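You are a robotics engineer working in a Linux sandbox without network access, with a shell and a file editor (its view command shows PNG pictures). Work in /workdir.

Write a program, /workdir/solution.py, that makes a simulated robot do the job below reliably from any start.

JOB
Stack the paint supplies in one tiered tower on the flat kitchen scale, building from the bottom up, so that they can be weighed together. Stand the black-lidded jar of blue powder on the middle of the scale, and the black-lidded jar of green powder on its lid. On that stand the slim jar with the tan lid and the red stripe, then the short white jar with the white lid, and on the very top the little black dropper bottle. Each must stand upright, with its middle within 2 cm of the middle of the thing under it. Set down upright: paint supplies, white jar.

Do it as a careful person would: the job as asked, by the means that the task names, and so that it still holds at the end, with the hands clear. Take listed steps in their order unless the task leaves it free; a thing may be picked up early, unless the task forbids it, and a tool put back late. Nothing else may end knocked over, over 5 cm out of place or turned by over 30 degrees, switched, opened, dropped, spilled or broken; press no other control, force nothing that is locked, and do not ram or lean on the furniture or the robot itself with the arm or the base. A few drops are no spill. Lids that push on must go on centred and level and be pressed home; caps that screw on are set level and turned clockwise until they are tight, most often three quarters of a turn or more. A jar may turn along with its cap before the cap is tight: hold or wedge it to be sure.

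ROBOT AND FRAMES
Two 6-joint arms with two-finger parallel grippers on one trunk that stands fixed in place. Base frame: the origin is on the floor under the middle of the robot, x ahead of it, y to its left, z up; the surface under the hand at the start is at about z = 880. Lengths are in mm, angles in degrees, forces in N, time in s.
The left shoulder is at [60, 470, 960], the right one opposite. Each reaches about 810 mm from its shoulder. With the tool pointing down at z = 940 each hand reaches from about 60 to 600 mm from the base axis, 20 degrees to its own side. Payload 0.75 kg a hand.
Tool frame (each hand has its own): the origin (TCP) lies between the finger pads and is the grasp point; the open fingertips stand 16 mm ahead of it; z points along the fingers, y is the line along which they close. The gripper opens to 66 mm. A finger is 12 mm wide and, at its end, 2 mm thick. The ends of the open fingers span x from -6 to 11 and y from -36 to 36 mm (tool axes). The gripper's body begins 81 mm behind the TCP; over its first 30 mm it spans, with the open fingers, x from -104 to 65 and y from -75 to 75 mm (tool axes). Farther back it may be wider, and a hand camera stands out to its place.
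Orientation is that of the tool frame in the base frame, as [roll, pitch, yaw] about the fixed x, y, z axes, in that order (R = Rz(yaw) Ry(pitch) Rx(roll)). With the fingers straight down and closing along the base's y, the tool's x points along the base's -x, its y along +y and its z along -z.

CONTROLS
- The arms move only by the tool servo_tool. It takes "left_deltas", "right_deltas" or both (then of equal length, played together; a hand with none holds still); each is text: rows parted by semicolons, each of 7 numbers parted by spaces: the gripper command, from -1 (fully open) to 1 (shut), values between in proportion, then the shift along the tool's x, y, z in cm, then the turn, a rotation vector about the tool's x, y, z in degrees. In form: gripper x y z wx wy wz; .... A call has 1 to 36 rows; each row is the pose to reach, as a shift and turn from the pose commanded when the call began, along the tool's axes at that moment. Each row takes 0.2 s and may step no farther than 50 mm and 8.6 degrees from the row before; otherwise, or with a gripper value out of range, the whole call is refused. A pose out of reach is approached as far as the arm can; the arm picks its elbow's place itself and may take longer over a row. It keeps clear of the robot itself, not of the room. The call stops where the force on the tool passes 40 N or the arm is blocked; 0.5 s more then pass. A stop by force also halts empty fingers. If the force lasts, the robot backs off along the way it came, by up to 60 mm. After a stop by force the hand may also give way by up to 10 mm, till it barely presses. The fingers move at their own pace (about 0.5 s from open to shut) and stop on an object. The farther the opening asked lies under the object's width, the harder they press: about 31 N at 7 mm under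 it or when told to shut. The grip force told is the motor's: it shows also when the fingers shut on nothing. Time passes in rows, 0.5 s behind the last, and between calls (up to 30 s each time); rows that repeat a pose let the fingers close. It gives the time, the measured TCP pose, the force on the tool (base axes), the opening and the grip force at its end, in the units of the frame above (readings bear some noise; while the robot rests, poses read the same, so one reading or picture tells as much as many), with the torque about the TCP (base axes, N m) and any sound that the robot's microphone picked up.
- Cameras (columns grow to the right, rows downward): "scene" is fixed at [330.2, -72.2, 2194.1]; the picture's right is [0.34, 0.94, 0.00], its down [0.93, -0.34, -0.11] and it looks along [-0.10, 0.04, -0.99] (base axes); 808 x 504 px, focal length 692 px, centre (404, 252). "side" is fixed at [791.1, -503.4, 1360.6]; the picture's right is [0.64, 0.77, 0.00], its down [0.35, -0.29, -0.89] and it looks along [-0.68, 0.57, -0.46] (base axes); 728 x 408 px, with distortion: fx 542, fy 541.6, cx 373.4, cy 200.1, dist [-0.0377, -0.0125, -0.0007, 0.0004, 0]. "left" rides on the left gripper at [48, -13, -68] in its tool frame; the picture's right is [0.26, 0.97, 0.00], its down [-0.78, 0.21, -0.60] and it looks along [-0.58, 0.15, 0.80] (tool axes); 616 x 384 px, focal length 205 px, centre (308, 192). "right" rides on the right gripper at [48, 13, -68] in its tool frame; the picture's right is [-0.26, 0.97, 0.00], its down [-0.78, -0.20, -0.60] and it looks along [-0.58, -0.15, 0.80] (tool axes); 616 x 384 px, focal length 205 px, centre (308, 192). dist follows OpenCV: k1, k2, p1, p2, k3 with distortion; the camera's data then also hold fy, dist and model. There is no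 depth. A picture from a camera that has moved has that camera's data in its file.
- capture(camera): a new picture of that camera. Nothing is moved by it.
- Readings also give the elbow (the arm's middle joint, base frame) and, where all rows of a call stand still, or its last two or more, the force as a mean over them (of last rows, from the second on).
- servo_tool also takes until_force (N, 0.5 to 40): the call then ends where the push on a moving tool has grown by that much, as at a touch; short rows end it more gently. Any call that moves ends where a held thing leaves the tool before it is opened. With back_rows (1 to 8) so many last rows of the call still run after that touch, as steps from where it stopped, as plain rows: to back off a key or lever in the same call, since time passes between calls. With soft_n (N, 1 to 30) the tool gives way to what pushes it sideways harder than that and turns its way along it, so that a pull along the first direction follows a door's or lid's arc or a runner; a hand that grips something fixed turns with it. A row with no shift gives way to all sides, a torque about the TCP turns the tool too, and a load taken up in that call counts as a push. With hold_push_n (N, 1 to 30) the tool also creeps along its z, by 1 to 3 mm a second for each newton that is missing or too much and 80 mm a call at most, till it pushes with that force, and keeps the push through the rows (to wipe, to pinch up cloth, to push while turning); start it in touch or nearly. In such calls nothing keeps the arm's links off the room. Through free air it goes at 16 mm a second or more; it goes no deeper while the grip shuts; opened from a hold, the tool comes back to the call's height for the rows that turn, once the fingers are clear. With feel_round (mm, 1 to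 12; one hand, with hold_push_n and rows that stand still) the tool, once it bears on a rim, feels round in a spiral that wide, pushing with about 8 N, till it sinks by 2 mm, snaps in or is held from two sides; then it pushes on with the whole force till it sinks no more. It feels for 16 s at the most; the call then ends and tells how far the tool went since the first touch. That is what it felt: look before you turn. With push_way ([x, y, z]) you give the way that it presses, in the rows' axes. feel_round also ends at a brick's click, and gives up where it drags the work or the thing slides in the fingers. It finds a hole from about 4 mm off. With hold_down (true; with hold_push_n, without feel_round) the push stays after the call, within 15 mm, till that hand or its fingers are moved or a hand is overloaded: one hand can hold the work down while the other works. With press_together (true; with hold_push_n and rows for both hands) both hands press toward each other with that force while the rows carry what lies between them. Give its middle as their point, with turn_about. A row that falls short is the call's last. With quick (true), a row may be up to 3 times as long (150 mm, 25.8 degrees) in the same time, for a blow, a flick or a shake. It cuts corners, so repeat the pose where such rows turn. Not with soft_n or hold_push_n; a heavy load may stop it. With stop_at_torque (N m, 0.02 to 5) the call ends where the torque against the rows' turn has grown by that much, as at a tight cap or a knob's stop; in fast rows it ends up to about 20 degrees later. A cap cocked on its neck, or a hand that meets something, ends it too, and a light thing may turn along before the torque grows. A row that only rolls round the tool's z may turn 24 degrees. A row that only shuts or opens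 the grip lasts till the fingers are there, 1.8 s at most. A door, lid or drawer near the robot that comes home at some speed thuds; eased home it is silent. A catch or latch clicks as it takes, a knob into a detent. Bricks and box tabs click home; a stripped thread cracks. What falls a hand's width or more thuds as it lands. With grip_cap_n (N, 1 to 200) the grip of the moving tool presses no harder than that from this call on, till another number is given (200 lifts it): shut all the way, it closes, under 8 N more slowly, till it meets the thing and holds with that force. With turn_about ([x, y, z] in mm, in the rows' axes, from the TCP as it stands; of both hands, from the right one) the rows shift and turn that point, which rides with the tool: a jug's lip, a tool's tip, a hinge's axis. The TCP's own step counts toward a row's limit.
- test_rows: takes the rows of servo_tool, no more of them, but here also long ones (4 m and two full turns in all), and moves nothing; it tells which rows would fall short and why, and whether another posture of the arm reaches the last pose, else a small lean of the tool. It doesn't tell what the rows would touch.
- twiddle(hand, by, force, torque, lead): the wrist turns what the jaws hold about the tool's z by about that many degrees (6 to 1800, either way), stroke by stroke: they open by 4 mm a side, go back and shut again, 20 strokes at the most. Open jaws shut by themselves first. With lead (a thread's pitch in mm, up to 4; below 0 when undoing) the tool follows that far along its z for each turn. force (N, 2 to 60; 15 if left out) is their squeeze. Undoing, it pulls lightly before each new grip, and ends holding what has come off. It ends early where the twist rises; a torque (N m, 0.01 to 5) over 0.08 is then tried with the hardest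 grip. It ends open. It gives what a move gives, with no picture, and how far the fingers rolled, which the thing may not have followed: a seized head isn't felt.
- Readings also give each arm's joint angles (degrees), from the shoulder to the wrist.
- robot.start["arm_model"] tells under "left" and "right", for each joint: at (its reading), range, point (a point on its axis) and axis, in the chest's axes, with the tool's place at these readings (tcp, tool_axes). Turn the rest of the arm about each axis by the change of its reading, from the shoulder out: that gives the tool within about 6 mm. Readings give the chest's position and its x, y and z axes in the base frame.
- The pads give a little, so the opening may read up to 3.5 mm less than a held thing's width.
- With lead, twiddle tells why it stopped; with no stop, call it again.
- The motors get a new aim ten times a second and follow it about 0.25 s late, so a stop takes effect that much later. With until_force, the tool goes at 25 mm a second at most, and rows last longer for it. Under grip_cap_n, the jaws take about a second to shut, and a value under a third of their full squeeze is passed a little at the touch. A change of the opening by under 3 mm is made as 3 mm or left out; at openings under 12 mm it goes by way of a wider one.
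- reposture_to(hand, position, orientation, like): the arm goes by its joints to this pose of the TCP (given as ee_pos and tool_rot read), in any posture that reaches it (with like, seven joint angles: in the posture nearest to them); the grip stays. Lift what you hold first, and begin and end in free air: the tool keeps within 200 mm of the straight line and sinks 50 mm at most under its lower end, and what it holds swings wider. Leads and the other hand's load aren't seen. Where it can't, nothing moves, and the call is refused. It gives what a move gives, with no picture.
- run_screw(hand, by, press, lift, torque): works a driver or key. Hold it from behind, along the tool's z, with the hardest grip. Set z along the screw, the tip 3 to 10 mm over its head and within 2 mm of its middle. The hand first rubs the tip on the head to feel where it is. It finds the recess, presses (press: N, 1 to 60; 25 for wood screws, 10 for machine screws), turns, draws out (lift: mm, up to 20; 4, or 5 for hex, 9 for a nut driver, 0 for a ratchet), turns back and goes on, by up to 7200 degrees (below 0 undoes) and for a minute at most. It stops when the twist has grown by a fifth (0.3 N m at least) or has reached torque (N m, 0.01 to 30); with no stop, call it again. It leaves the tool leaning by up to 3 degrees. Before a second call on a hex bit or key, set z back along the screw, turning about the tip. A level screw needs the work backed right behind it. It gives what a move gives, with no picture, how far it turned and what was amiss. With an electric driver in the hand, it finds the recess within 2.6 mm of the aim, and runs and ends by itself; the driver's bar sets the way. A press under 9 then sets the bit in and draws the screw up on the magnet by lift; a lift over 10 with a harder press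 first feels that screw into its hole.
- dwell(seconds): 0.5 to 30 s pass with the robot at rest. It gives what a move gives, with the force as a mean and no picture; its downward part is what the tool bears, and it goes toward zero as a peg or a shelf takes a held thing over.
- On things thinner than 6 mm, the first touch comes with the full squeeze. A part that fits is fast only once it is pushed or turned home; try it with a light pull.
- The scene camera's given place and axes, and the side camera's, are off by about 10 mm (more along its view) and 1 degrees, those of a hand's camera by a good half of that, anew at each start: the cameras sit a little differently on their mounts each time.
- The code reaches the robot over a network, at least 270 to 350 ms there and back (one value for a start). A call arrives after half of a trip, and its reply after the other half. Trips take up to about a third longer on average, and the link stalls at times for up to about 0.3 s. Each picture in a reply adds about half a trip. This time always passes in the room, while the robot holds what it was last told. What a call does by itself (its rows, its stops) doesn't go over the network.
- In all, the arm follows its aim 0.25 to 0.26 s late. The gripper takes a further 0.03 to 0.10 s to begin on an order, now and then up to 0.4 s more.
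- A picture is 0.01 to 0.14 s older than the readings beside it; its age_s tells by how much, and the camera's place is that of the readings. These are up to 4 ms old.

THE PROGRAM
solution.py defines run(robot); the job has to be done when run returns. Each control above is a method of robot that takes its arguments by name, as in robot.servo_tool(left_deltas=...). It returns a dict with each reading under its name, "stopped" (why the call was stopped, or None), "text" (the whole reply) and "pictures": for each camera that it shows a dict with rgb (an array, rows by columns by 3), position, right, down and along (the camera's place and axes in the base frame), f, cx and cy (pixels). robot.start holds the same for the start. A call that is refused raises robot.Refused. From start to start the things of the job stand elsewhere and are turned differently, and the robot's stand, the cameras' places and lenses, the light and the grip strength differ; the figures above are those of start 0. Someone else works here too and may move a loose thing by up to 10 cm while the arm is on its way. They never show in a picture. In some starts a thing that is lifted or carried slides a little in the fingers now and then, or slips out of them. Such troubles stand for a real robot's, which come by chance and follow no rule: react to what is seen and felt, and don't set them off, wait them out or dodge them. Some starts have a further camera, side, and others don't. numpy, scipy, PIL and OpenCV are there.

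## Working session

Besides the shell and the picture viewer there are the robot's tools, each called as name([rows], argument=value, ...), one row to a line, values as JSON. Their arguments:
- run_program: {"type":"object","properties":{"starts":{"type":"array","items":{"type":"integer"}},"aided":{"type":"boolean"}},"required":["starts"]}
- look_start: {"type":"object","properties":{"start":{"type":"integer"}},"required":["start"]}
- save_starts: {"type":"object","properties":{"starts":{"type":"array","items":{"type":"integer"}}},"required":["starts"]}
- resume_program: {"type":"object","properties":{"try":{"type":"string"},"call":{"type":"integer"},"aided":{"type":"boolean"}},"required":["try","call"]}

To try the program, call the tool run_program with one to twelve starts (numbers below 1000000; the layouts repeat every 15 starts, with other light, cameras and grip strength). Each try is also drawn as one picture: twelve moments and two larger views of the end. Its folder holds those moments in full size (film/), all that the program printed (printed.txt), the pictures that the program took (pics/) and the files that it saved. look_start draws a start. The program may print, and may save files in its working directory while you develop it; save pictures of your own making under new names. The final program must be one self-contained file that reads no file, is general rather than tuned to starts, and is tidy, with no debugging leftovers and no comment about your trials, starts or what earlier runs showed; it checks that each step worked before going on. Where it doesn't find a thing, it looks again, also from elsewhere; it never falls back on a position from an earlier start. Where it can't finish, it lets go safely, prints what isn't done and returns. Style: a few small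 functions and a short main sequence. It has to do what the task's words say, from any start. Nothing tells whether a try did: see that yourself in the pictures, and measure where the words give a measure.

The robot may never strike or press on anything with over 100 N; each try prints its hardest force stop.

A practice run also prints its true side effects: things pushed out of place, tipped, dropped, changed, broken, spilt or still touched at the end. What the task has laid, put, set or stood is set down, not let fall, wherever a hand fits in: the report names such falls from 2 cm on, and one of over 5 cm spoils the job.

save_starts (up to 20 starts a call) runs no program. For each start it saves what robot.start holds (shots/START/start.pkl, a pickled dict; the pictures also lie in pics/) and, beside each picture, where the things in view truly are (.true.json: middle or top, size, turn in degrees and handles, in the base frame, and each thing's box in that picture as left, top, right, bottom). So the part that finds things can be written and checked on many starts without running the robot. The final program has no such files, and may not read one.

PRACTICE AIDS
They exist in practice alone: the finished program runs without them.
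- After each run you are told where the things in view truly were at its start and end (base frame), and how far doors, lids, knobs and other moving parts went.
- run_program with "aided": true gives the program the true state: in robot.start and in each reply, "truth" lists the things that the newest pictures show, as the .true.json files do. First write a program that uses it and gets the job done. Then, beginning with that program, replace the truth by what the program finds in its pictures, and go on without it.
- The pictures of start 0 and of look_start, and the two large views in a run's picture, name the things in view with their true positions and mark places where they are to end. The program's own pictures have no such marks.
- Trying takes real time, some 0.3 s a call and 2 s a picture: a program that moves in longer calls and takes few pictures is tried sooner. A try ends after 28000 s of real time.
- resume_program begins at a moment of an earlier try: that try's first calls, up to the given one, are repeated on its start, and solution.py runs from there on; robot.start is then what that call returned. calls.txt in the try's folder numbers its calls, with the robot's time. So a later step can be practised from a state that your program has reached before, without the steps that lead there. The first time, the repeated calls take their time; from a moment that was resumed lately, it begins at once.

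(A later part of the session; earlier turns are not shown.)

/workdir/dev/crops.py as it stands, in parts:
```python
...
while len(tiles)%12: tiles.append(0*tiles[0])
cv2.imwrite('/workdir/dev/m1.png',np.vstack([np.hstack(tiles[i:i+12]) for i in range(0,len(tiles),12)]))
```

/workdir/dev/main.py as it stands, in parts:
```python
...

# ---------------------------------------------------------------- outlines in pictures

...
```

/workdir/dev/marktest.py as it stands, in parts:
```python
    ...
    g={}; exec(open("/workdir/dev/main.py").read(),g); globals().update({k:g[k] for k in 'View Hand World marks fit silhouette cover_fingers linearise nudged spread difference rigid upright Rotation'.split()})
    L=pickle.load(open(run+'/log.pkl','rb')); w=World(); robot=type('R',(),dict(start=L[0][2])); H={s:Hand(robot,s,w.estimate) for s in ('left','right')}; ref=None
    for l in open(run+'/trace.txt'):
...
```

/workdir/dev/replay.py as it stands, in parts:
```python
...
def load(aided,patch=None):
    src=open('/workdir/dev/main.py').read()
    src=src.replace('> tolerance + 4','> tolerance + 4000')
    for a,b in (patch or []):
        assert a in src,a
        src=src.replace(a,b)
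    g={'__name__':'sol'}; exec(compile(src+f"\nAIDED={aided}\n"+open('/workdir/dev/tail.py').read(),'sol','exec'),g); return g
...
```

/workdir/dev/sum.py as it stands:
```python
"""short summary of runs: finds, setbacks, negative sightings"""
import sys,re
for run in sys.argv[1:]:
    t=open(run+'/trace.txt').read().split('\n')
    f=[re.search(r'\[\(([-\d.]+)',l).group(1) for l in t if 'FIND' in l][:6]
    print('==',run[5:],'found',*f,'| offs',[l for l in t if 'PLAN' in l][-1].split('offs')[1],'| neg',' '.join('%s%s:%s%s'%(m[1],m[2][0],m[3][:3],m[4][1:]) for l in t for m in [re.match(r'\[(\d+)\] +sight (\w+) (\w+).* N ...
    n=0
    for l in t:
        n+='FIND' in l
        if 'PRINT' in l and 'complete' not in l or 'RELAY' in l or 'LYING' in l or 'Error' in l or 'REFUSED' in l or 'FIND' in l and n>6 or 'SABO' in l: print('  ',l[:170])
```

```bash
cd /workdir; free -m; ls runs/015_start20; cat runs/015_start20/printed.txt | tail -5; tail -3 runs/015_start20/calls.txt | cut -c1-200; dmesg 2>/dev/null | tail -3; python dev/sum.py runs/015_start{22,24,27}; sed -n '/PLAN/,$p' runs/015_start26/trace.txt | cut -c1-190 | head -50
```

```text
               total        used        free      shared  buff/cache   available
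Mem:            3984         348        3610          13         247        3636
Swap:              0           0           0
calls.txt
film
film.png
pics
printed.txt
solution.py
112 190.3 s capture
113 193.8 s servo_tool
114 194.4 s capture
== 015_start22 found 1.1 1.15 1.29 0.71 1.29 0.75 | offs  [2.7 2.4 5.5 1.5] | neg 11l:gre.28 23l:sli.28
== 015_start24 found 1.45 1.12 1.35 1.3 0.97 1.6 | offs  [1.8 2.3 2.8 3.1] | neg 136r:whi.24 167r:whi.25
== 015_start27 found 1.16 1.21 1.7 1.47 1.0 0.41 | offs  [6.5 0.8 3.5] | neg 22l:dro.10 30l:dro.20 36r:dro.07 38r:dro.06 40r:dro.07 43r:dro.09 53r:dro.12 113l:dro.28
   [134] PRINT no hand can get the dropper bottle to its place
   [143] PRINT no hand can get the dropper bottle to its place
   [149] PRINT Not stacked: dropper bottle
[5] PLAN blue powder jar left cost 4.7 height 44 tilt 50 q [ 22.1 -29.6 154.9  -1.5  14.9   1.4] spot [377.7  50.5 897.9]   offs []
[6]   swing left [ 3.3 -0.1 -0. ] [-0.2  0.   0.3] q [ 23.5 -51.6 137.9  -2.   52.1  -0.6]
[7]   sight left blue po ok s=0.70 chi=1.2 d=238 miss [ 4.3 -1.2 -1.6] 
[7]   sight left green p ok s=0.69 chi=1.5 d=615 miss [ 0.6  2.  -2.5] 
[7]   sight left kitchen ok s=0.60 chi=3.2 d=447 miss [-2.4  0.  -0.4] 
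[7]   sight left white j ok s=0.59 chi=0.7 d=378 miss [-1.3  0.1 -0.2] 
[8]   glide [ 19.2   1.  -56.1] left [ 1.2  0.3 -0.3] [ 0.3  0.1 -0. ] q [-1.5 37.2 -1.4] F [-3.9, -1.3, 6.8]
[9]   sight left blue po ok s=0.73 chi=7.1 d=182 miss [-0.4 -0.7  1.7] 
[9]   sight left green p ok s=0.56 chi=1.8 d=592 miss [-0.9 -1.8  1.1] 
[9]   sight left kitchen ok s=0.63 chi=4.0 d=413 miss [-0.9  1.4  0.2] 
[9]   sight left white j ok s=0.52 chi=0.1 d=336 miss [-0.6 -0.1  0.3] 
[10]   glide [ 13.3  -0.1 -35.3] left [ 1.6 -0.4  0.8] [ 0.2 -0.2 -0.2] q [-1.9 26.5 -1.1] F [-0.7, 2.7, 7.7]
[11]   sight left blue po ok s=0.47 chi=9.6 d=148 miss [ 0.5 -1.2  2.1] 
[11]   sight left kitchen ok s=0.67 chi=1.4 d=394 miss [ 0.5 -0.1 -0.1] 
[11]   sight left white j ok s=0.53 chi=0.5 d=311 miss [-0.2  0.7 -0.4] 
[12]   glide [  9.1  -0.1 -21.9] left [ 0.2 -0.1  0.1] [-0.3  0.   0.1] q [-3.4 18.5  0.2] F [-0.9, 1.7, 8.6]
[13]   sight left blue po ok s=0.42 chi=18.6 d=121 miss [ 1.3 -0.4 -3. ] 
[13]   sight left white j ok s=0.57 chi=0.5 d=294 miss [-0.4  0.7 -0.4] 
[14]   glide [  4.6   0.3 -17.5] left [-0.1 -0.6  0. ] [ 0.1 -0.  -0.1] q [-4.  12.5  1.2] F [-1.7, -1.0, 9.1]
[15]   grip 1 54.1
[16]   hold blue po open=54.1 s=0.61 foot [315.  368.  879.9] in [29.2  0.1 33. ] lean [-0.1  0.1] 
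[17]   glide [  0.    0.  110.1] left [2.2 1.1 0.7] [0.2 0.1 0.3] q [-1.5 40.  -1.4] F [3.6, -3.4, -10.4]
[18]   hold blue po open=53.5 s=0.18 foot [313.2 367.1 989.7] in [29.2  0.1 33. ] lean [-0.2  0.2] 
[18] PRINT the blue powder jar has slid far in the hand
[19]   glide [-51.8   0.3  80.9] left [-0.  -1.5 -0.6] [-0.3 -0.1 -0.3] q [-2.1 62.  -1. ] F [3.6, -4.2, -7.9]
[20]   swing left [0.5 0.  0.8] [ 0.1 -0.3 -0.3] q [  1.7 -60.6 142.1  -1.6  56.2  -1.4]
[21]   hold blue po open=53.5 s=-1.00 foot [ 252.2  467.1 1003.8] in [29.2  0.1 33. ] lean [ 0.  -0.1] 
[21]   sight left white j ok s=0.70 chi=0.2 d=418 miss [-0.7 -0.4  1.4] 
[21]   sight left dropper ok s=0.83 chi=8.9 d=329 miss [-6.3 -5.   5.8] 
[22]   glide [  99.4  -83.6 -104. ] left [ 0.6 -1.7 -4.3] [-0.5  0.8  0.4] q [-1.3 19.2 -2.3] F [-7.8, 2.8, 8.8]
[23]   glide [ 0.6 -1.7 -4.3] left [-4.  -0.8 -4.4] [ 0.1  0.8 -0.6] q [-2.7 18.7  0.6] F [-11.0, 8.3, 7.4]
[24]   glide [-4.  -0.8 -4.4] left [-1.5  0.8 -4.3] [0.  1.2 0.4] q [-1.3 18.5 -1.6] F [8.4, -3.8, 11.4]
[25]   glide [-1.5  0.8 -4.3] left [-1.3  0.4 -3.8] [ 0.2  1.  -0.1] q [-2.1 18.6 -0.2] F [-9.2, 5.9, 15.8]
[26]   hold blue po open=53.1 s=-1.00 foot [307.5 348.  906. ] in [29.2  0.1 33. ] lean [-0.8  0.6] 
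[26]   sight left green p ok s=0.53 chi=0.7 d=553 miss [-2.2  2.2 -3. ] 
[26]   sight left kitchen ok s=0.55 chi=0.9 d=370 miss [ 0.8 -1.   0. ] 
[27] stopped stopped in row 4 (left hand): the force on the tool passed its limit a
[27] PRINT the left hand's move ended early: stopped in row 4 (left hand): the force on the tool passed its limit at 40 N (the readings are from after the stop); the commanded pose is now th
[28]   glide [-53.4   0.4  79.6] left [ 1.7  1.1 -2.2] [0.  0.7 0.1] q [-0.8 44.2 -1.4] F [4.5, -3.4, -8.3]
[29]   swing left [-0.7  0.4  0.5] [-0.4  0.  -0.3] q [ 52.4 -60.4 142.8  -1.7  55.2  -0.9]
[30]   hold blue po open=53.5 s=-1.00 foot [ 181.6  317.5 1002.5] in [29.2  0.1 33. ] lean [-0. -0.] 
[30]   sight left white j ok s=0.62 chi=0.1 d=414 miss [ 1.7 -0.3  1.1] 
[30]   sight left dropper ok s=0.76 chi=6.1 d=344 miss [ 3.4 -2.9  9. ] 
[31]   glide [  97.9   84.5 -102.6] left [ 2.3 -3.8 -2.9] [ 0.1  0.6 -1. ] q [-0.4 18.8 -2.4] F [-1.9, 1.8, 9.4]
[32]   glide [ 2.3 -3.8 -2.9] left [-2.5 -1.  -3. ] [-0.2  0.5  0. ] q [-0.  18.4 -3.3] F [-9.4, 7.5, 2.8]
[33]   glide [-2.5 -1.  -3. ] left [-1.2  0.7 -2.3] [-0.1  0.6  0.8] q [ 1.7 18.2 -5.5] F [9.1, -3.2, 8.7]
[34]   hold blue po open=53.5 s=-1.00 foot [306.7 348.2 904.5] in [29.2  0.1 33. ] lean [-0.5  0.3] 
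[34]   sight left green p ok s=0.35 chi=0.8 d=555 miss [  2.2 -16.6   0.6] 
[34]   sight left kitchen ok s=0.44 chi=12.5 d=372 miss [ 3.2 -2.8  0.4] 
[35] stopped stopped in row 4 (left hand): the force on the tool passed its limit a
```

```bash
cd /workdir && cat > dev/pics.py <<'E'
"""pics.py RUN idx... [crop]: hand pictures turned upright, side by side"""
import sys,pickle,numpy as np,cv2
L=pickle.load(open(sys.argv[1]+'/log.pkl','rb')); ims=[]
for a in sys.argv[2:]:
    i=int(a); cam=L[i][1]['camera']; im=L[i][2]['pictures'][cam]['rgb']
    if not isinstance(im,np.ndarray) or im.ndim==1: im=cv2.imdecode(np.frombuffer(im,np.uint8),1)
    im=(255*(im[...,::-1]/255.)**.75).astype(np.uint8); im=cv2.resize(im if cam=='scene' else im[::-1,::-1],(616,384)); cv2.putText(im,a,(5,20),0,.6,(0,255,255),2); ims.append(im)
while len(ims)%3: ims.append(0*ims[0])
cv2.imwrite('/workdir/dev/m1.png',np.vstack([np.hstack(ims[i:i+3]) for i in range(0,len(ims),3)]))
E
python dev/pics.py runs/015_start26 16 18 26; grep -n "dropper" runs/015_start27/trace.txt | cut -c1-200 | sed -n '1,8p;40,70p'
```

```text
6:[5] FIND dropper bottle  35 [(0.41, 1, 'L', [517, 114, 891]), (0.4, 1, 'L', [490, 118, 891]), (0.32, 0, 'L', [655, -24, 891])]
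13:[7]   sight left dropper ok s=0.56 chi=2.7 d=427 miss [ 0.3 -1.3 -1.3] 
16:[9]   sight left dropper ok s=0.48 chi=0.6 d=387 miss [-0.5 -1.2 -0.2] 
19:[11]   sight left dropper ok s=0.46 chi=14.3 d=364 miss [-1.7 -2.4 -2.8] 
32:[20]   sight left dropper ok s=0.43 chi=1.3 d=262 miss [-1.  -1.3  3.1] 
36:[22]   sight left dropper NEG s=0.10 chi=-1.0 d=197 miss [ 0.2 -2.6  2.4] 
47:[30]   sight left dropper NEG s=0.20 chi=-1.0 d=242 miss [ 1.4  4.3 -2.5] 
61:[34]   sight scene dropper ok s=0.33 chi=3.0 d=982 miss [ 1.  -2.7 -0.7] 
```

View /workdir/dev/m1.png

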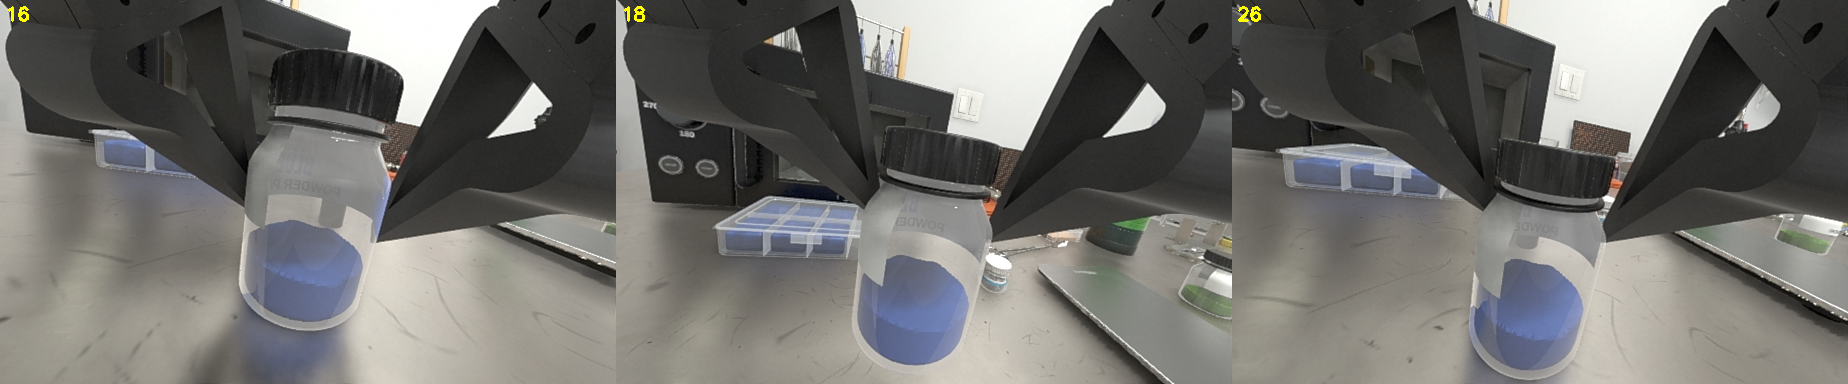

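```bash
cd /workdir && wc -l dev/main.py dev/tail.py && sed -n 1,420p dev/main.py
```

```text
 1009 dev/main.py
  152 dev/tail.py
 1161 total
"""Stack the paint supplies into one tower on the kitchen scale.

Things are found by their outlines. Each sighting also refines how far the arms and the cameras
are off, so that the hands can be steered to true places. Units are mm; poses are 4x4 matrices.
"""
from collections import namedtuple
from itertools import product

import cv2
import numpy as np
from numpy.linalg import inv, norm
from scipy.spatial.transform import Rotation

TABLE = 880.0
UP = np.array([0, 0, 1.0])


class Setback(Exception):
    """A step did not work out."""


class Impasse(Setback):
    """There is no step left to try."""


# ---------------------------------------------------------------- poses

def rigid(rotation=np.eye(3), position=(0, 0, 0)):
    pose = np.eye(4)
    pose[:3, :3], pose[:3, 3] = rotation, position
    return pose


def upright(position, azimuth=0):
    return rigid(Rotation.from_rotvec(UP * azimuth).as_matrix(), position)


def shifted(pose, shift):
    return rigid(pose[:3, :3], pose[:3, 3] + shift)


def nudged(pose, step):
    """The pose turned about its own origin by step[:3] (radians) and shifted by step[3:]."""
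    return rigid(Rotation.from_rotvec(step[:3]).as_matrix() @ pose[:3, :3], pose[:3, 3] + step[3:])


def difference(pose, origin):
    """The step that takes origin to pose."""
    turn = Rotation.from_matrix(pose[:3, :3] @ origin[:3, :3].T).as_rotvec()
    return np.r_[turn, pose[:3, 3] - origin[:3, 3]]


def carry(pose, points):
    return np.asarray(points, float) @ pose[:3, :3].T + pose[:3, 3]


def lying(pose):
    return pose[2, 2] < 0.5


def spread(degrees, millimetres):
    """Standard deviations of a step."""
    return np.r_[np.radians(degrees) * np.ones(3), millimetres * np.ones(3)]


def linearise(function, values):
    """A pose that depends on some values, and the step it takes per unit of each."""
    pose = function(values)
    return pose, np.column_stack([difference(function(values + d), pose) for d in np.eye(len(values)) * 1e-5]) / 1e-5


# ---------------------------------------------------------------- the things

CIRCLE = np.array([(np.cos(a), np.sin(a)) for a in (np.arange(48) + 0.5) * np.pi / 24])
Part = namedtuple("Part", "points dark samples")
Shape = namedtuple("Shape", "parts height radius grips half", defaults=((), (0, 0)))


def lathe(profile, dark=False, samples=60, half=(0, 0)):
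    """A convex part from (height, radius) pairs; half stretches it into a rounded box."""
    rings = [np.c_[CIRCLE * r + np.sign(CIRCLE) * half, np.full(len(CIRCLE), z)] for z, r in profile]
    return Part(np.vstack(rings), dark, samples)


# Parts are listed from the top down, the heights to grip at from the best down.
POWDER = Shape([lathe([(71.5, 23.4), (88.7, 23.5), (89.3, 22.8)], dark=True),
                lathe([(30, 28), (54, 28), (60, 26.3), (68, 21.5)], samples=50),
                lathe([(3.5, 25.3), (5, 25.8), (31, 25.8)], samples=50)], 89, 28, (44, 79))
PIGMENT = Shape([lathe([(85.6, 17.9), (86.2, 17.4)]), lathe([(73, 18), (85, 18)], samples=50),
                 lathe([(28, 20), (58, 20), (71, 15)], samples=50),
                 lathe([(3, 17.5), (4.5, 18), (29, 18)], samples=50)], 86, 20, (46, 78))
GLITTER = Shape([lathe([(36.5, 17.5), (37, 17)]), lathe([(24.5, 17.6), (36, 17.6)], samples=50),
                 lathe([(0, 18), (2, 19.5), (6, 19.5), (12, 18.4), (22, 15.8)], samples=50)],
                37, 19.5, (26, 31))
DROPPER = Shape([lathe([(49, 4), (58.5, 2.8)], True, 12), lathe([(40, 8.8), (49, 8.8)], True, 30),
                 lathe([(34, 6.3), (40, 6.3)], True, 8),
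                 lathe([(0, 10.2), (1, 10.9), (30, 10.9), (34.5, 7)], True)], 58, 11, (26, 31, 43))
SCALE = Shape([lathe([(15, 20), (18, 20)], samples=160, half=(65, 90))], 18, 20, half=(65, 90))


class Thing:
    """A thing to be found; tint weighs the logarithms of red, green and blue so that its colour stands out."""

    def __init__(self, name, shape, tint=(0, 0, 0)):
        self.name, self.shape, self.tint = name, shape, np.array(tint)
        self.guess = self.slot = None


def distance(shape, points):
    """How far points, given in the thing's own axes, lie outside it."""
    sideways = norm(np.maximum(abs(points[..., :2]) - shape.half, 0), axis=-1) - shape.radius
    return np.maximum(sideways, abs(points[..., 2] - shape.height / 2) - shape.height / 2)


# ---------------------------------------------------------------- outlines in pictures

def sample(image, pixels):
    flat = pixels.reshape(-1, pixels.shape[-2], 2).astype(np.float32)
    return cv2.remap(image, flat, None, cv2.INTER_LINEAR).reshape(pixels.shape[:-1] + image.shape[2:])


def edge_maps(rgb):
    """Per pixel: the direction in which it gets brighter, and the doubled direction of any edge."""
    smooth = cv2.GaussianBlur(rgb, (0, 0), 0.9)
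    gx, gy = (cv2.Sobel(smooth, cv2.CV_32F, *order) / 8 for order in ((1, 0), (0, 1)))
    energy = (gx * gx + gy * gy).mean(2) + 12
    return np.dstack([gx.mean(2) / np.sqrt(energy), gy.mean(2) / np.sqrt(energy),
                      (gx * gx - gy * gy).mean(2) / energy, 2 * (gx * gy).mean(2) / energy])


def edge_template(normals, dark):
    """What edge_maps holds on an outline with these outward normals."""
    x, y = normals.T
    return np.c_[x * dark, y * dark, (x * x - y * y) * ~dark, 2 * x * y * ~dark].astype(np.float32)


class View:
    """A picture, with a mask of the pixels that the fingers and their load leave free."""

    def __init__(self, picture):
        self.rgb = np.asarray(picture["rgb"], np.float32)
        self.focal, self.centre = picture["f"], np.array([picture["cx"], picture["cy"]]) - 0.5
        axes = np.column_stack([picture[key] for key in ("right", "down", "along")])
        self.told = rigid(Rotation.from_matrix(axes).as_matrix(), picture["position"])
        self.smooth, self.edges = cv2.GaussianBlur(self.rgb, (0, 0), 0.7), edge_maps(self.rgb)
        self.free = np.pad(np.ones(np.subtract(self.rgb.shape[:2], 6), np.float32), 3)

    def project(self, points):
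        return points[..., :2] / np.maximum(points[..., 2:], 5) * self.focal + self.centre

    def shows(self, free, shape, pose):
        """Whether enough of the outline of a thing at this pose falls on free pixels."""
        if carry(pose, shape.parts[0].points)[:, 2].min() < 25 or norm(pose[:3, 3]) > self.range:
            return False
        return sample(free, self.project(silhouette(self, shape, pose)[0])).sum() >= 40

    def motion(self, pose, points, normals):
        """How far each outline point moves along its normal with a step of the pose."""
        slope = np.c_[normals, -(normals * points[:, :2]).sum(1) / points[:, 2]] * self.focal / points[:, 2:]
        return np.c_[np.cross(points - pose[:3, 3], slope), slope]


def cover(mask, pixels):
    hull = cv2.convexHull(np.clip(pixels, -3000, 3000).round().astype(np.int32))
    cv2.fillConvexPoly(mask, hull, 0)
    cv2.polylines(mask, [hull], True, 0, 4)


def cover_thing(view, mask, shape, pose):
    for part in shape.parts:
        cover(mask, view.project(carry(pose, part.points)))


def silhouette(view, shape, pose):
    """Points (camera axes), their normals in the picture and their darkness along a thing's outline."""
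    found, hulls = [], [carry(pose, part.points) for part in shape.parts]
    hulls = [h[cv2.convexHull(view.project(h).astype(np.float32), returnPoints=False)[:, 0]] for h in hulls]
    for index, (hull, part) in enumerate(zip(hulls, shape.parts)):
        loop = np.vstack([hull, hull[:1]])
        sides = np.diff(view.project(loop), axis=0)
        lengths = norm(sides, axis=1) + 1e-9
        places = np.interp((np.arange(part.samples) + 0.5) / part.samples * lengths.sum(),
                           np.r_[0, lengths.cumsum()], np.arange(len(loop)))
        side = places.astype(int)
        points = loop[side] + (places - side)[:, None] * (loop[side + 1] - loop[side])
        normals = sides[side, ::-1] * [1, -1] / lengths[side, None]
        keep = np.ones(part.samples, bool)
        for other, rim in enumerate(hulls):
            if other != index and (index > 0 or shape.parts[other].dark):
                rim = view.project(rim).astype(np.float32)
                keep &= np.array([cv2.pointPolygonTest(rim, tuple(p), True) < -0.7 for p in view.project(points)])
        found.append((points[keep], normals[keep], np.full(keep.sum(), part.dark)))
    return [np.concatenate(column) for column in zip(*found)]


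JITTER = np.vstack([np.zeros(6), np.random.default_rng(0).uniform(-1, 1, (24, 6))])


def coarse_fit(view, free, outline, pose, covariance, cells):
    """Try a grid of poses within the covariance, then finer ones round the best: the best pose and its score."""
    points, normals, dark = outline(pose)
    variances, directions = np.linalg.eigh(covariance)
    root = directions * np.sqrt(np.maximum(variances, 0))
    _, reach, modes = np.linalg.svd(view.motion(pose, points, normals) @ root, full_matrices=False)
    counts = 3.3 * reach / np.sqrt(len(points))
    while np.prod(2 * counts.round() + 1) > cells:
        counts /= 1.15
    spacing = 3.3 / np.maximum(counts.round(), 1) * (counts > 0.5)
    grid = np.stack(np.meshgrid(*[np.arange(-n, n + 1) for n in counts.round()]), -1) * spacing
    grid = grid[(grid ** 2).sum(-1) < 14]
    for keep in (len(grid) // 100 + 4, len(grid) // 400 + 2, 1):
        steps = grid @ modes @ root.T
        turns = Rotation.from_rotvec(steps[:, :3]).as_matrix().transpose(0, 2, 1)
        pixels = view.project((points - pose[:3, 3]) @ turns + (pose[:3, 3] + steps[:, 3:])[:, None])
        scores = np.einsum("knc,nc,kn->k", sample(view.edges, pixels), edge_template(normals, dark), sample(free, pixels))
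        best = np.argsort(0.006 * (grid ** 2).sum(1) - scores / len(points))[:keep]
        spacing = spacing / 2
        grid = (grid[best, None] + JITTER * spacing).reshape(-1, 6)
    return nudged(pose, steps[best[0]]), scores[best[0]] / len(points)


def nearest_edges(view, pixels, normals, dark, reach):
    """For each outline point the distance to the best edge along its normal, and how clear that is."""
    offsets = np.arange(-reach, reach + 0.01, 0.125)
    line = pixels[:, None] + offsets[:, None] * normals[:, None]
    rise = sample(view.smooth, line + 0.6 * normals[:, None]) - sample(view.smooth, line - 0.6 * normals[:, None])
    strength = np.where(dark[:, None], rise.mean(2), np.sqrt((rise ** 2).mean(2)))
    peak = np.zeros(strength.shape, bool)
    peak[:, 1:-1] = (strength[:, 1:-1] >= strength[:, :-2]) & (strength[:, 1:-1] > strength[:, 2:])
    best = np.argmax(peak * np.sqrt(np.maximum(strength, 0)) * np.exp(-0.5 * (offsets / reach) ** 2), axis=1)
    rows = np.arange(len(pixels))
    clear = (sample(view.edges, line[rows, best]) * edge_template(normals, dark)).sum(1)
    return offsets[best], np.clip(clear, 0, 1) * peak[rows, best]


def fit(view, free, outline, expected, covariance):
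    """Fit an outline to the picture: its pose, the information on it, and the share of it on edges."""
    pose = coarse_fit(view, free, outline, expected, covariance, 30000)[0]
    for reach in (4, 3, 3, 2, 2, 2):
        points, normals, dark = outline(pose)
        pixels = view.project(points)
        visible = sample(free, pixels) > 0.99
        miss, clear = nearest_edges(view, pixels, normals, dark, reach)
        weight = visible * clear / (1 + (miss / (0.35 * reach)) ** 2)
        motion = view.motion(pose, points, normals)
        information = 1.5 * motion.T @ (motion * weight[:, None])
        pull = 1.5 * covariance @ motion.T @ (weight * miss) - difference(pose, expected)
        pose = nudged(pose, np.linalg.solve(np.eye(6) + covariance @ information, pull))
    return pose, information, weight.sum() / max(visible.sum(), 45)


def marks(view, shape, pose):
    """The edges that the picture shows on a thing, as an outline that moves with it."""
    outside, inward = np.ones_like(view.free), inv(pose)
    cover_thing(view, outside, shape, pose)
    rows, columns = np.nonzero(cv2.Canny(view.smooth.astype(np.uint8), 25, 50) * (view.free > outside))
    chosen = np.linspace(0, len(rows) - 1, min(len(rows), 200)).astype(int)
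    pixels, rise = np.c_[columns, rows][chosen], view.edges[rows[chosen], columns[chosen], :2]
    eye, rays = inward[:3, 3], np.c_[(pixels - view.centre) / view.focal, np.ones(len(pixels))] @ pose[:3, :3]
    flat = (rays[:, :2] ** 2).sum(1)
    middle = -rays[:, :2] @ eye[:2] / flat
    depth = middle - np.sqrt(np.maximum(middle ** 2 - (eye[:2] @ eye[:2] - shape.radius ** 2) / flat, 0))
    points, normals = eye + depth[:, None] * rays, rise / (norm(rise, axis=1, keepdims=True) + 1e-6)
    return lambda moved: (carry(moved, points), normals, np.ones(len(points), bool))


FINGER = np.array([(13.8, 15.4, -15), (7.4, 2.2, 16), (7.4, 0.2, 16), (-2.5, 0.2, 16), (-17, 4.2, -25)])


def finger_corners(opening, pose):
    return [carry(pose, (FINGER + [0, opening / 2, 0]) * [1, side, 1]) for side in (-1, 1)]


def finger_outline(view, opening, pose):
    points, normals = [], []
    for side, corners in zip((-1, 1), finger_corners(opening, pose)):
        for a, b, count in ((0, 1, 16), (2, 3, 6), (3, 4, 16)):
            points.append(np.linspace(corners[a], corners[b], count + 2)[1:-1])
            along = side * (view.project(corners[b]) - view.project(corners[a]))
            normals.append(np.tile([-along[1], along[0]] / norm(along), (count, 1)))
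    return np.vstack(points), np.vstack(normals), np.ones(76, bool)


def cover_fingers(view, opening, pose):
    for corners in finger_corners(opening, pose):
        a, b, c, d, e = view.project(corners)
        cover(view.free, np.array([b + (a - b) * 8, b, c, d, d + (e - d) * 8]))


# ---------------------------------------------------------------- what is known

class Estimate:
    """Robust least squares over all sightings, for the things' places and the robot's errors."""

    def __init__(self):
        self.sigma, self.values, self.covariance, self.sightings = np.zeros(0), np.zeros(0), None, {}

    def unknowns(self, sigma):
        """Add unknowns with these standard deviations and return their slot."""
        self.sigma, self.values = np.r_[self.sigma, sigma], np.r_[self.values, np.zeros(len(sigma))]
        self.solve()
        return np.arange(len(self.sigma) - len(sigma), len(self.sigma))

    def add(self, key, slot, slope, information, miss):
        """Take in a sighting and tell how badly it disagrees with the others."""
        information = information @ inv(np.eye(6) + np.diag(spread(0.6, 0.6) ** 2) @ information)
        self.sightings[key] = slot, slope, information, miss + slope @ self.values[slot]
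        return self.solve()

    def solve(self):
        misfit = 0
        for tolerance in (200, 20, 6, 6):
            normal, pull = np.diag(1 / self.sigma ** 2), np.zeros(len(self.sigma))
            for slot, slope, information, seen in self.sightings.values():
                miss = seen - slope @ self.values[slot]
                misfit = miss @ information @ miss
                weighted = slope.T @ information / (1 + misfit / tolerance)
                normal[np.ix_(slot, slot)] += weighted @ slope
                pull[slot] += weighted @ seen
            self.covariance = inv(normal)
            self.values = self.covariance @ pull
        return misfit


class World:
    def __init__(self):
        self.estimate, self.ground = Estimate(), None
        self.scale = Thing("kitchen scale", SCALE)
        self.supplies = [Thing("blue powder jar", POWDER, (0, -1, 1)), Thing("green powder jar", POWDER, (-0.5, 1, -0.5)),
                         Thing("slim jar", PIGMENT, (0.5, 0, -0.5)), Thing("white jar", GLITTER),
                         Thing("dropper bottle", DROPPER)]
        self.things = self.supplies[:2] + [self.scale] + self.supplies[2:]

    def known(self):
        return [thing for thing in self.things if thing.guess is not None]

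    def put(self, thing, pose, doubt):
        lean = 3 if lying(pose) else 0.2
        thing.guess = pose
        thing.slot = self.estimate.unknowns(spread([lean, lean, 3], np.array([doubt, doubt, 0.2 + lean / 2])))

    def pose(self, thing):
        return nudged(thing.guess, self.estimate.values[thing.slot])

    def top(self, thing):
        return carry(self.pose(thing), UP * thing.shape.height)

    def offset(self, thing, under):
        """How far a thing's foot is from the middle of another's top."""
        if thing.guess is None or under.guess is None or lying(thing.guess) or lying(under.guess):
            return np.inf
        return norm(self.pose(thing)[:3, 3] - self.top(under))

    def loaded(self, under):
        return any(self.offset(thing, under) < 25 for thing in self.supplies)

    def tower(self):
        """The scale and the supplies that stand on it in their order; one on top has to be well centred."""
        tower = [self.scale]
        for thing in self.supplies:
            if self.offset(thing, tower[-1]) > (19 if self.loaded(thing) else 11):
                break
            tower.append(thing)
        return tower

    def camera(self, view):
        return view.place(self.estimate.values[view.slot])

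    def unhidden(self, view, thing):
        """The view's free pixels without those on supplies in front of this thing, or on any if it is not found."""
        free, camera = view.free.copy(), self.camera(view)
        away = np.inf if thing.guess is None or thing is self.scale else norm(self.top(thing) - camera[:3, 3])
        for other in self.known():
            if other not in (thing, self.scale) and norm(self.top(other) - camera[:3, 3]) < away:
                cover_thing(view, free, other.shape, inv(camera) @ self.pose(other))
        return free

    def sight(self, view, thing, search=2):
        """Evidence for the thing being where it is expected: below zero against, zero if the view cannot tell."""
        key, slot, free = (view, thing.slot[0]), np.r_[view.slot, thing.slot], self.unhidden(view, thing)
        if self.estimate.sightings.pop(key, None):
            self.estimate.solve()
        expected, slope = linearise(lambda v: inv(view.place(v[:-6])) @ nudged(thing.guess, v[-6:]),
                                    self.estimate.values[slot])
        if not view.shows(free, thing.shape, expected):
            return 0
        covariance = search * slope @ self.estimate.covariance[np.ix_(slot, slot)] @ slope.T + np.diag(spread(0.5, 1.5) ** 2)
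        pose, information, support = fit(view, free, lambda p: silhouette(view, thing.shape, p), expected, covariance)
        by_chance = min(0.3 + np.sqrt(np.trace(covariance[3:, 3:])) / 200, 0.55)
        if support < by_chance:
            return min(support - 0.3, 0)
        misfit = self.estimate.add(key, slot, slope, information, difference(pose, expected))
        return support - 0.3 if misfit < 80 else -0.05

    def look(self, views):
        """The summed evidence for each known thing."""
        return {thing: sum(self.sight(view, thing) for view in views) for thing in self.known()}


# ---------------------------------------------------------------- the robot

class Overhead:
    def __init__(self, robot, estimate):
        self.robot, self.slot = robot, estimate.unknowns(spread(0.8, 12))

    def capture(self):
        view = View(self.robot.capture(camera="scene")["pictures"]["scene"])
        view.slot, view.range, view.place = self.slot, np.inf, lambda errors: nudged(view.told, errors)
        return view


class Arm:
    """Steers one arm by its joints, making up for their offsets, sag and friction."""
    JOINTS = [0, 1, 3, 4, 5, 6]
    FRICTION = np.radians([0.1, 0.2, 0.5, 0.15, 0.3, 0.15])
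    DRAWN_IN = np.radians([-58, 128, 0, 74, 0])

    def __init__(self, robot, side, estimate):
        self.robot, self.side, self.estimate, self.squeeze = robot, side, estimate, -1
        model, chest = robot.start["arm_model"][side], np.array(robot.start["chest position"])
```

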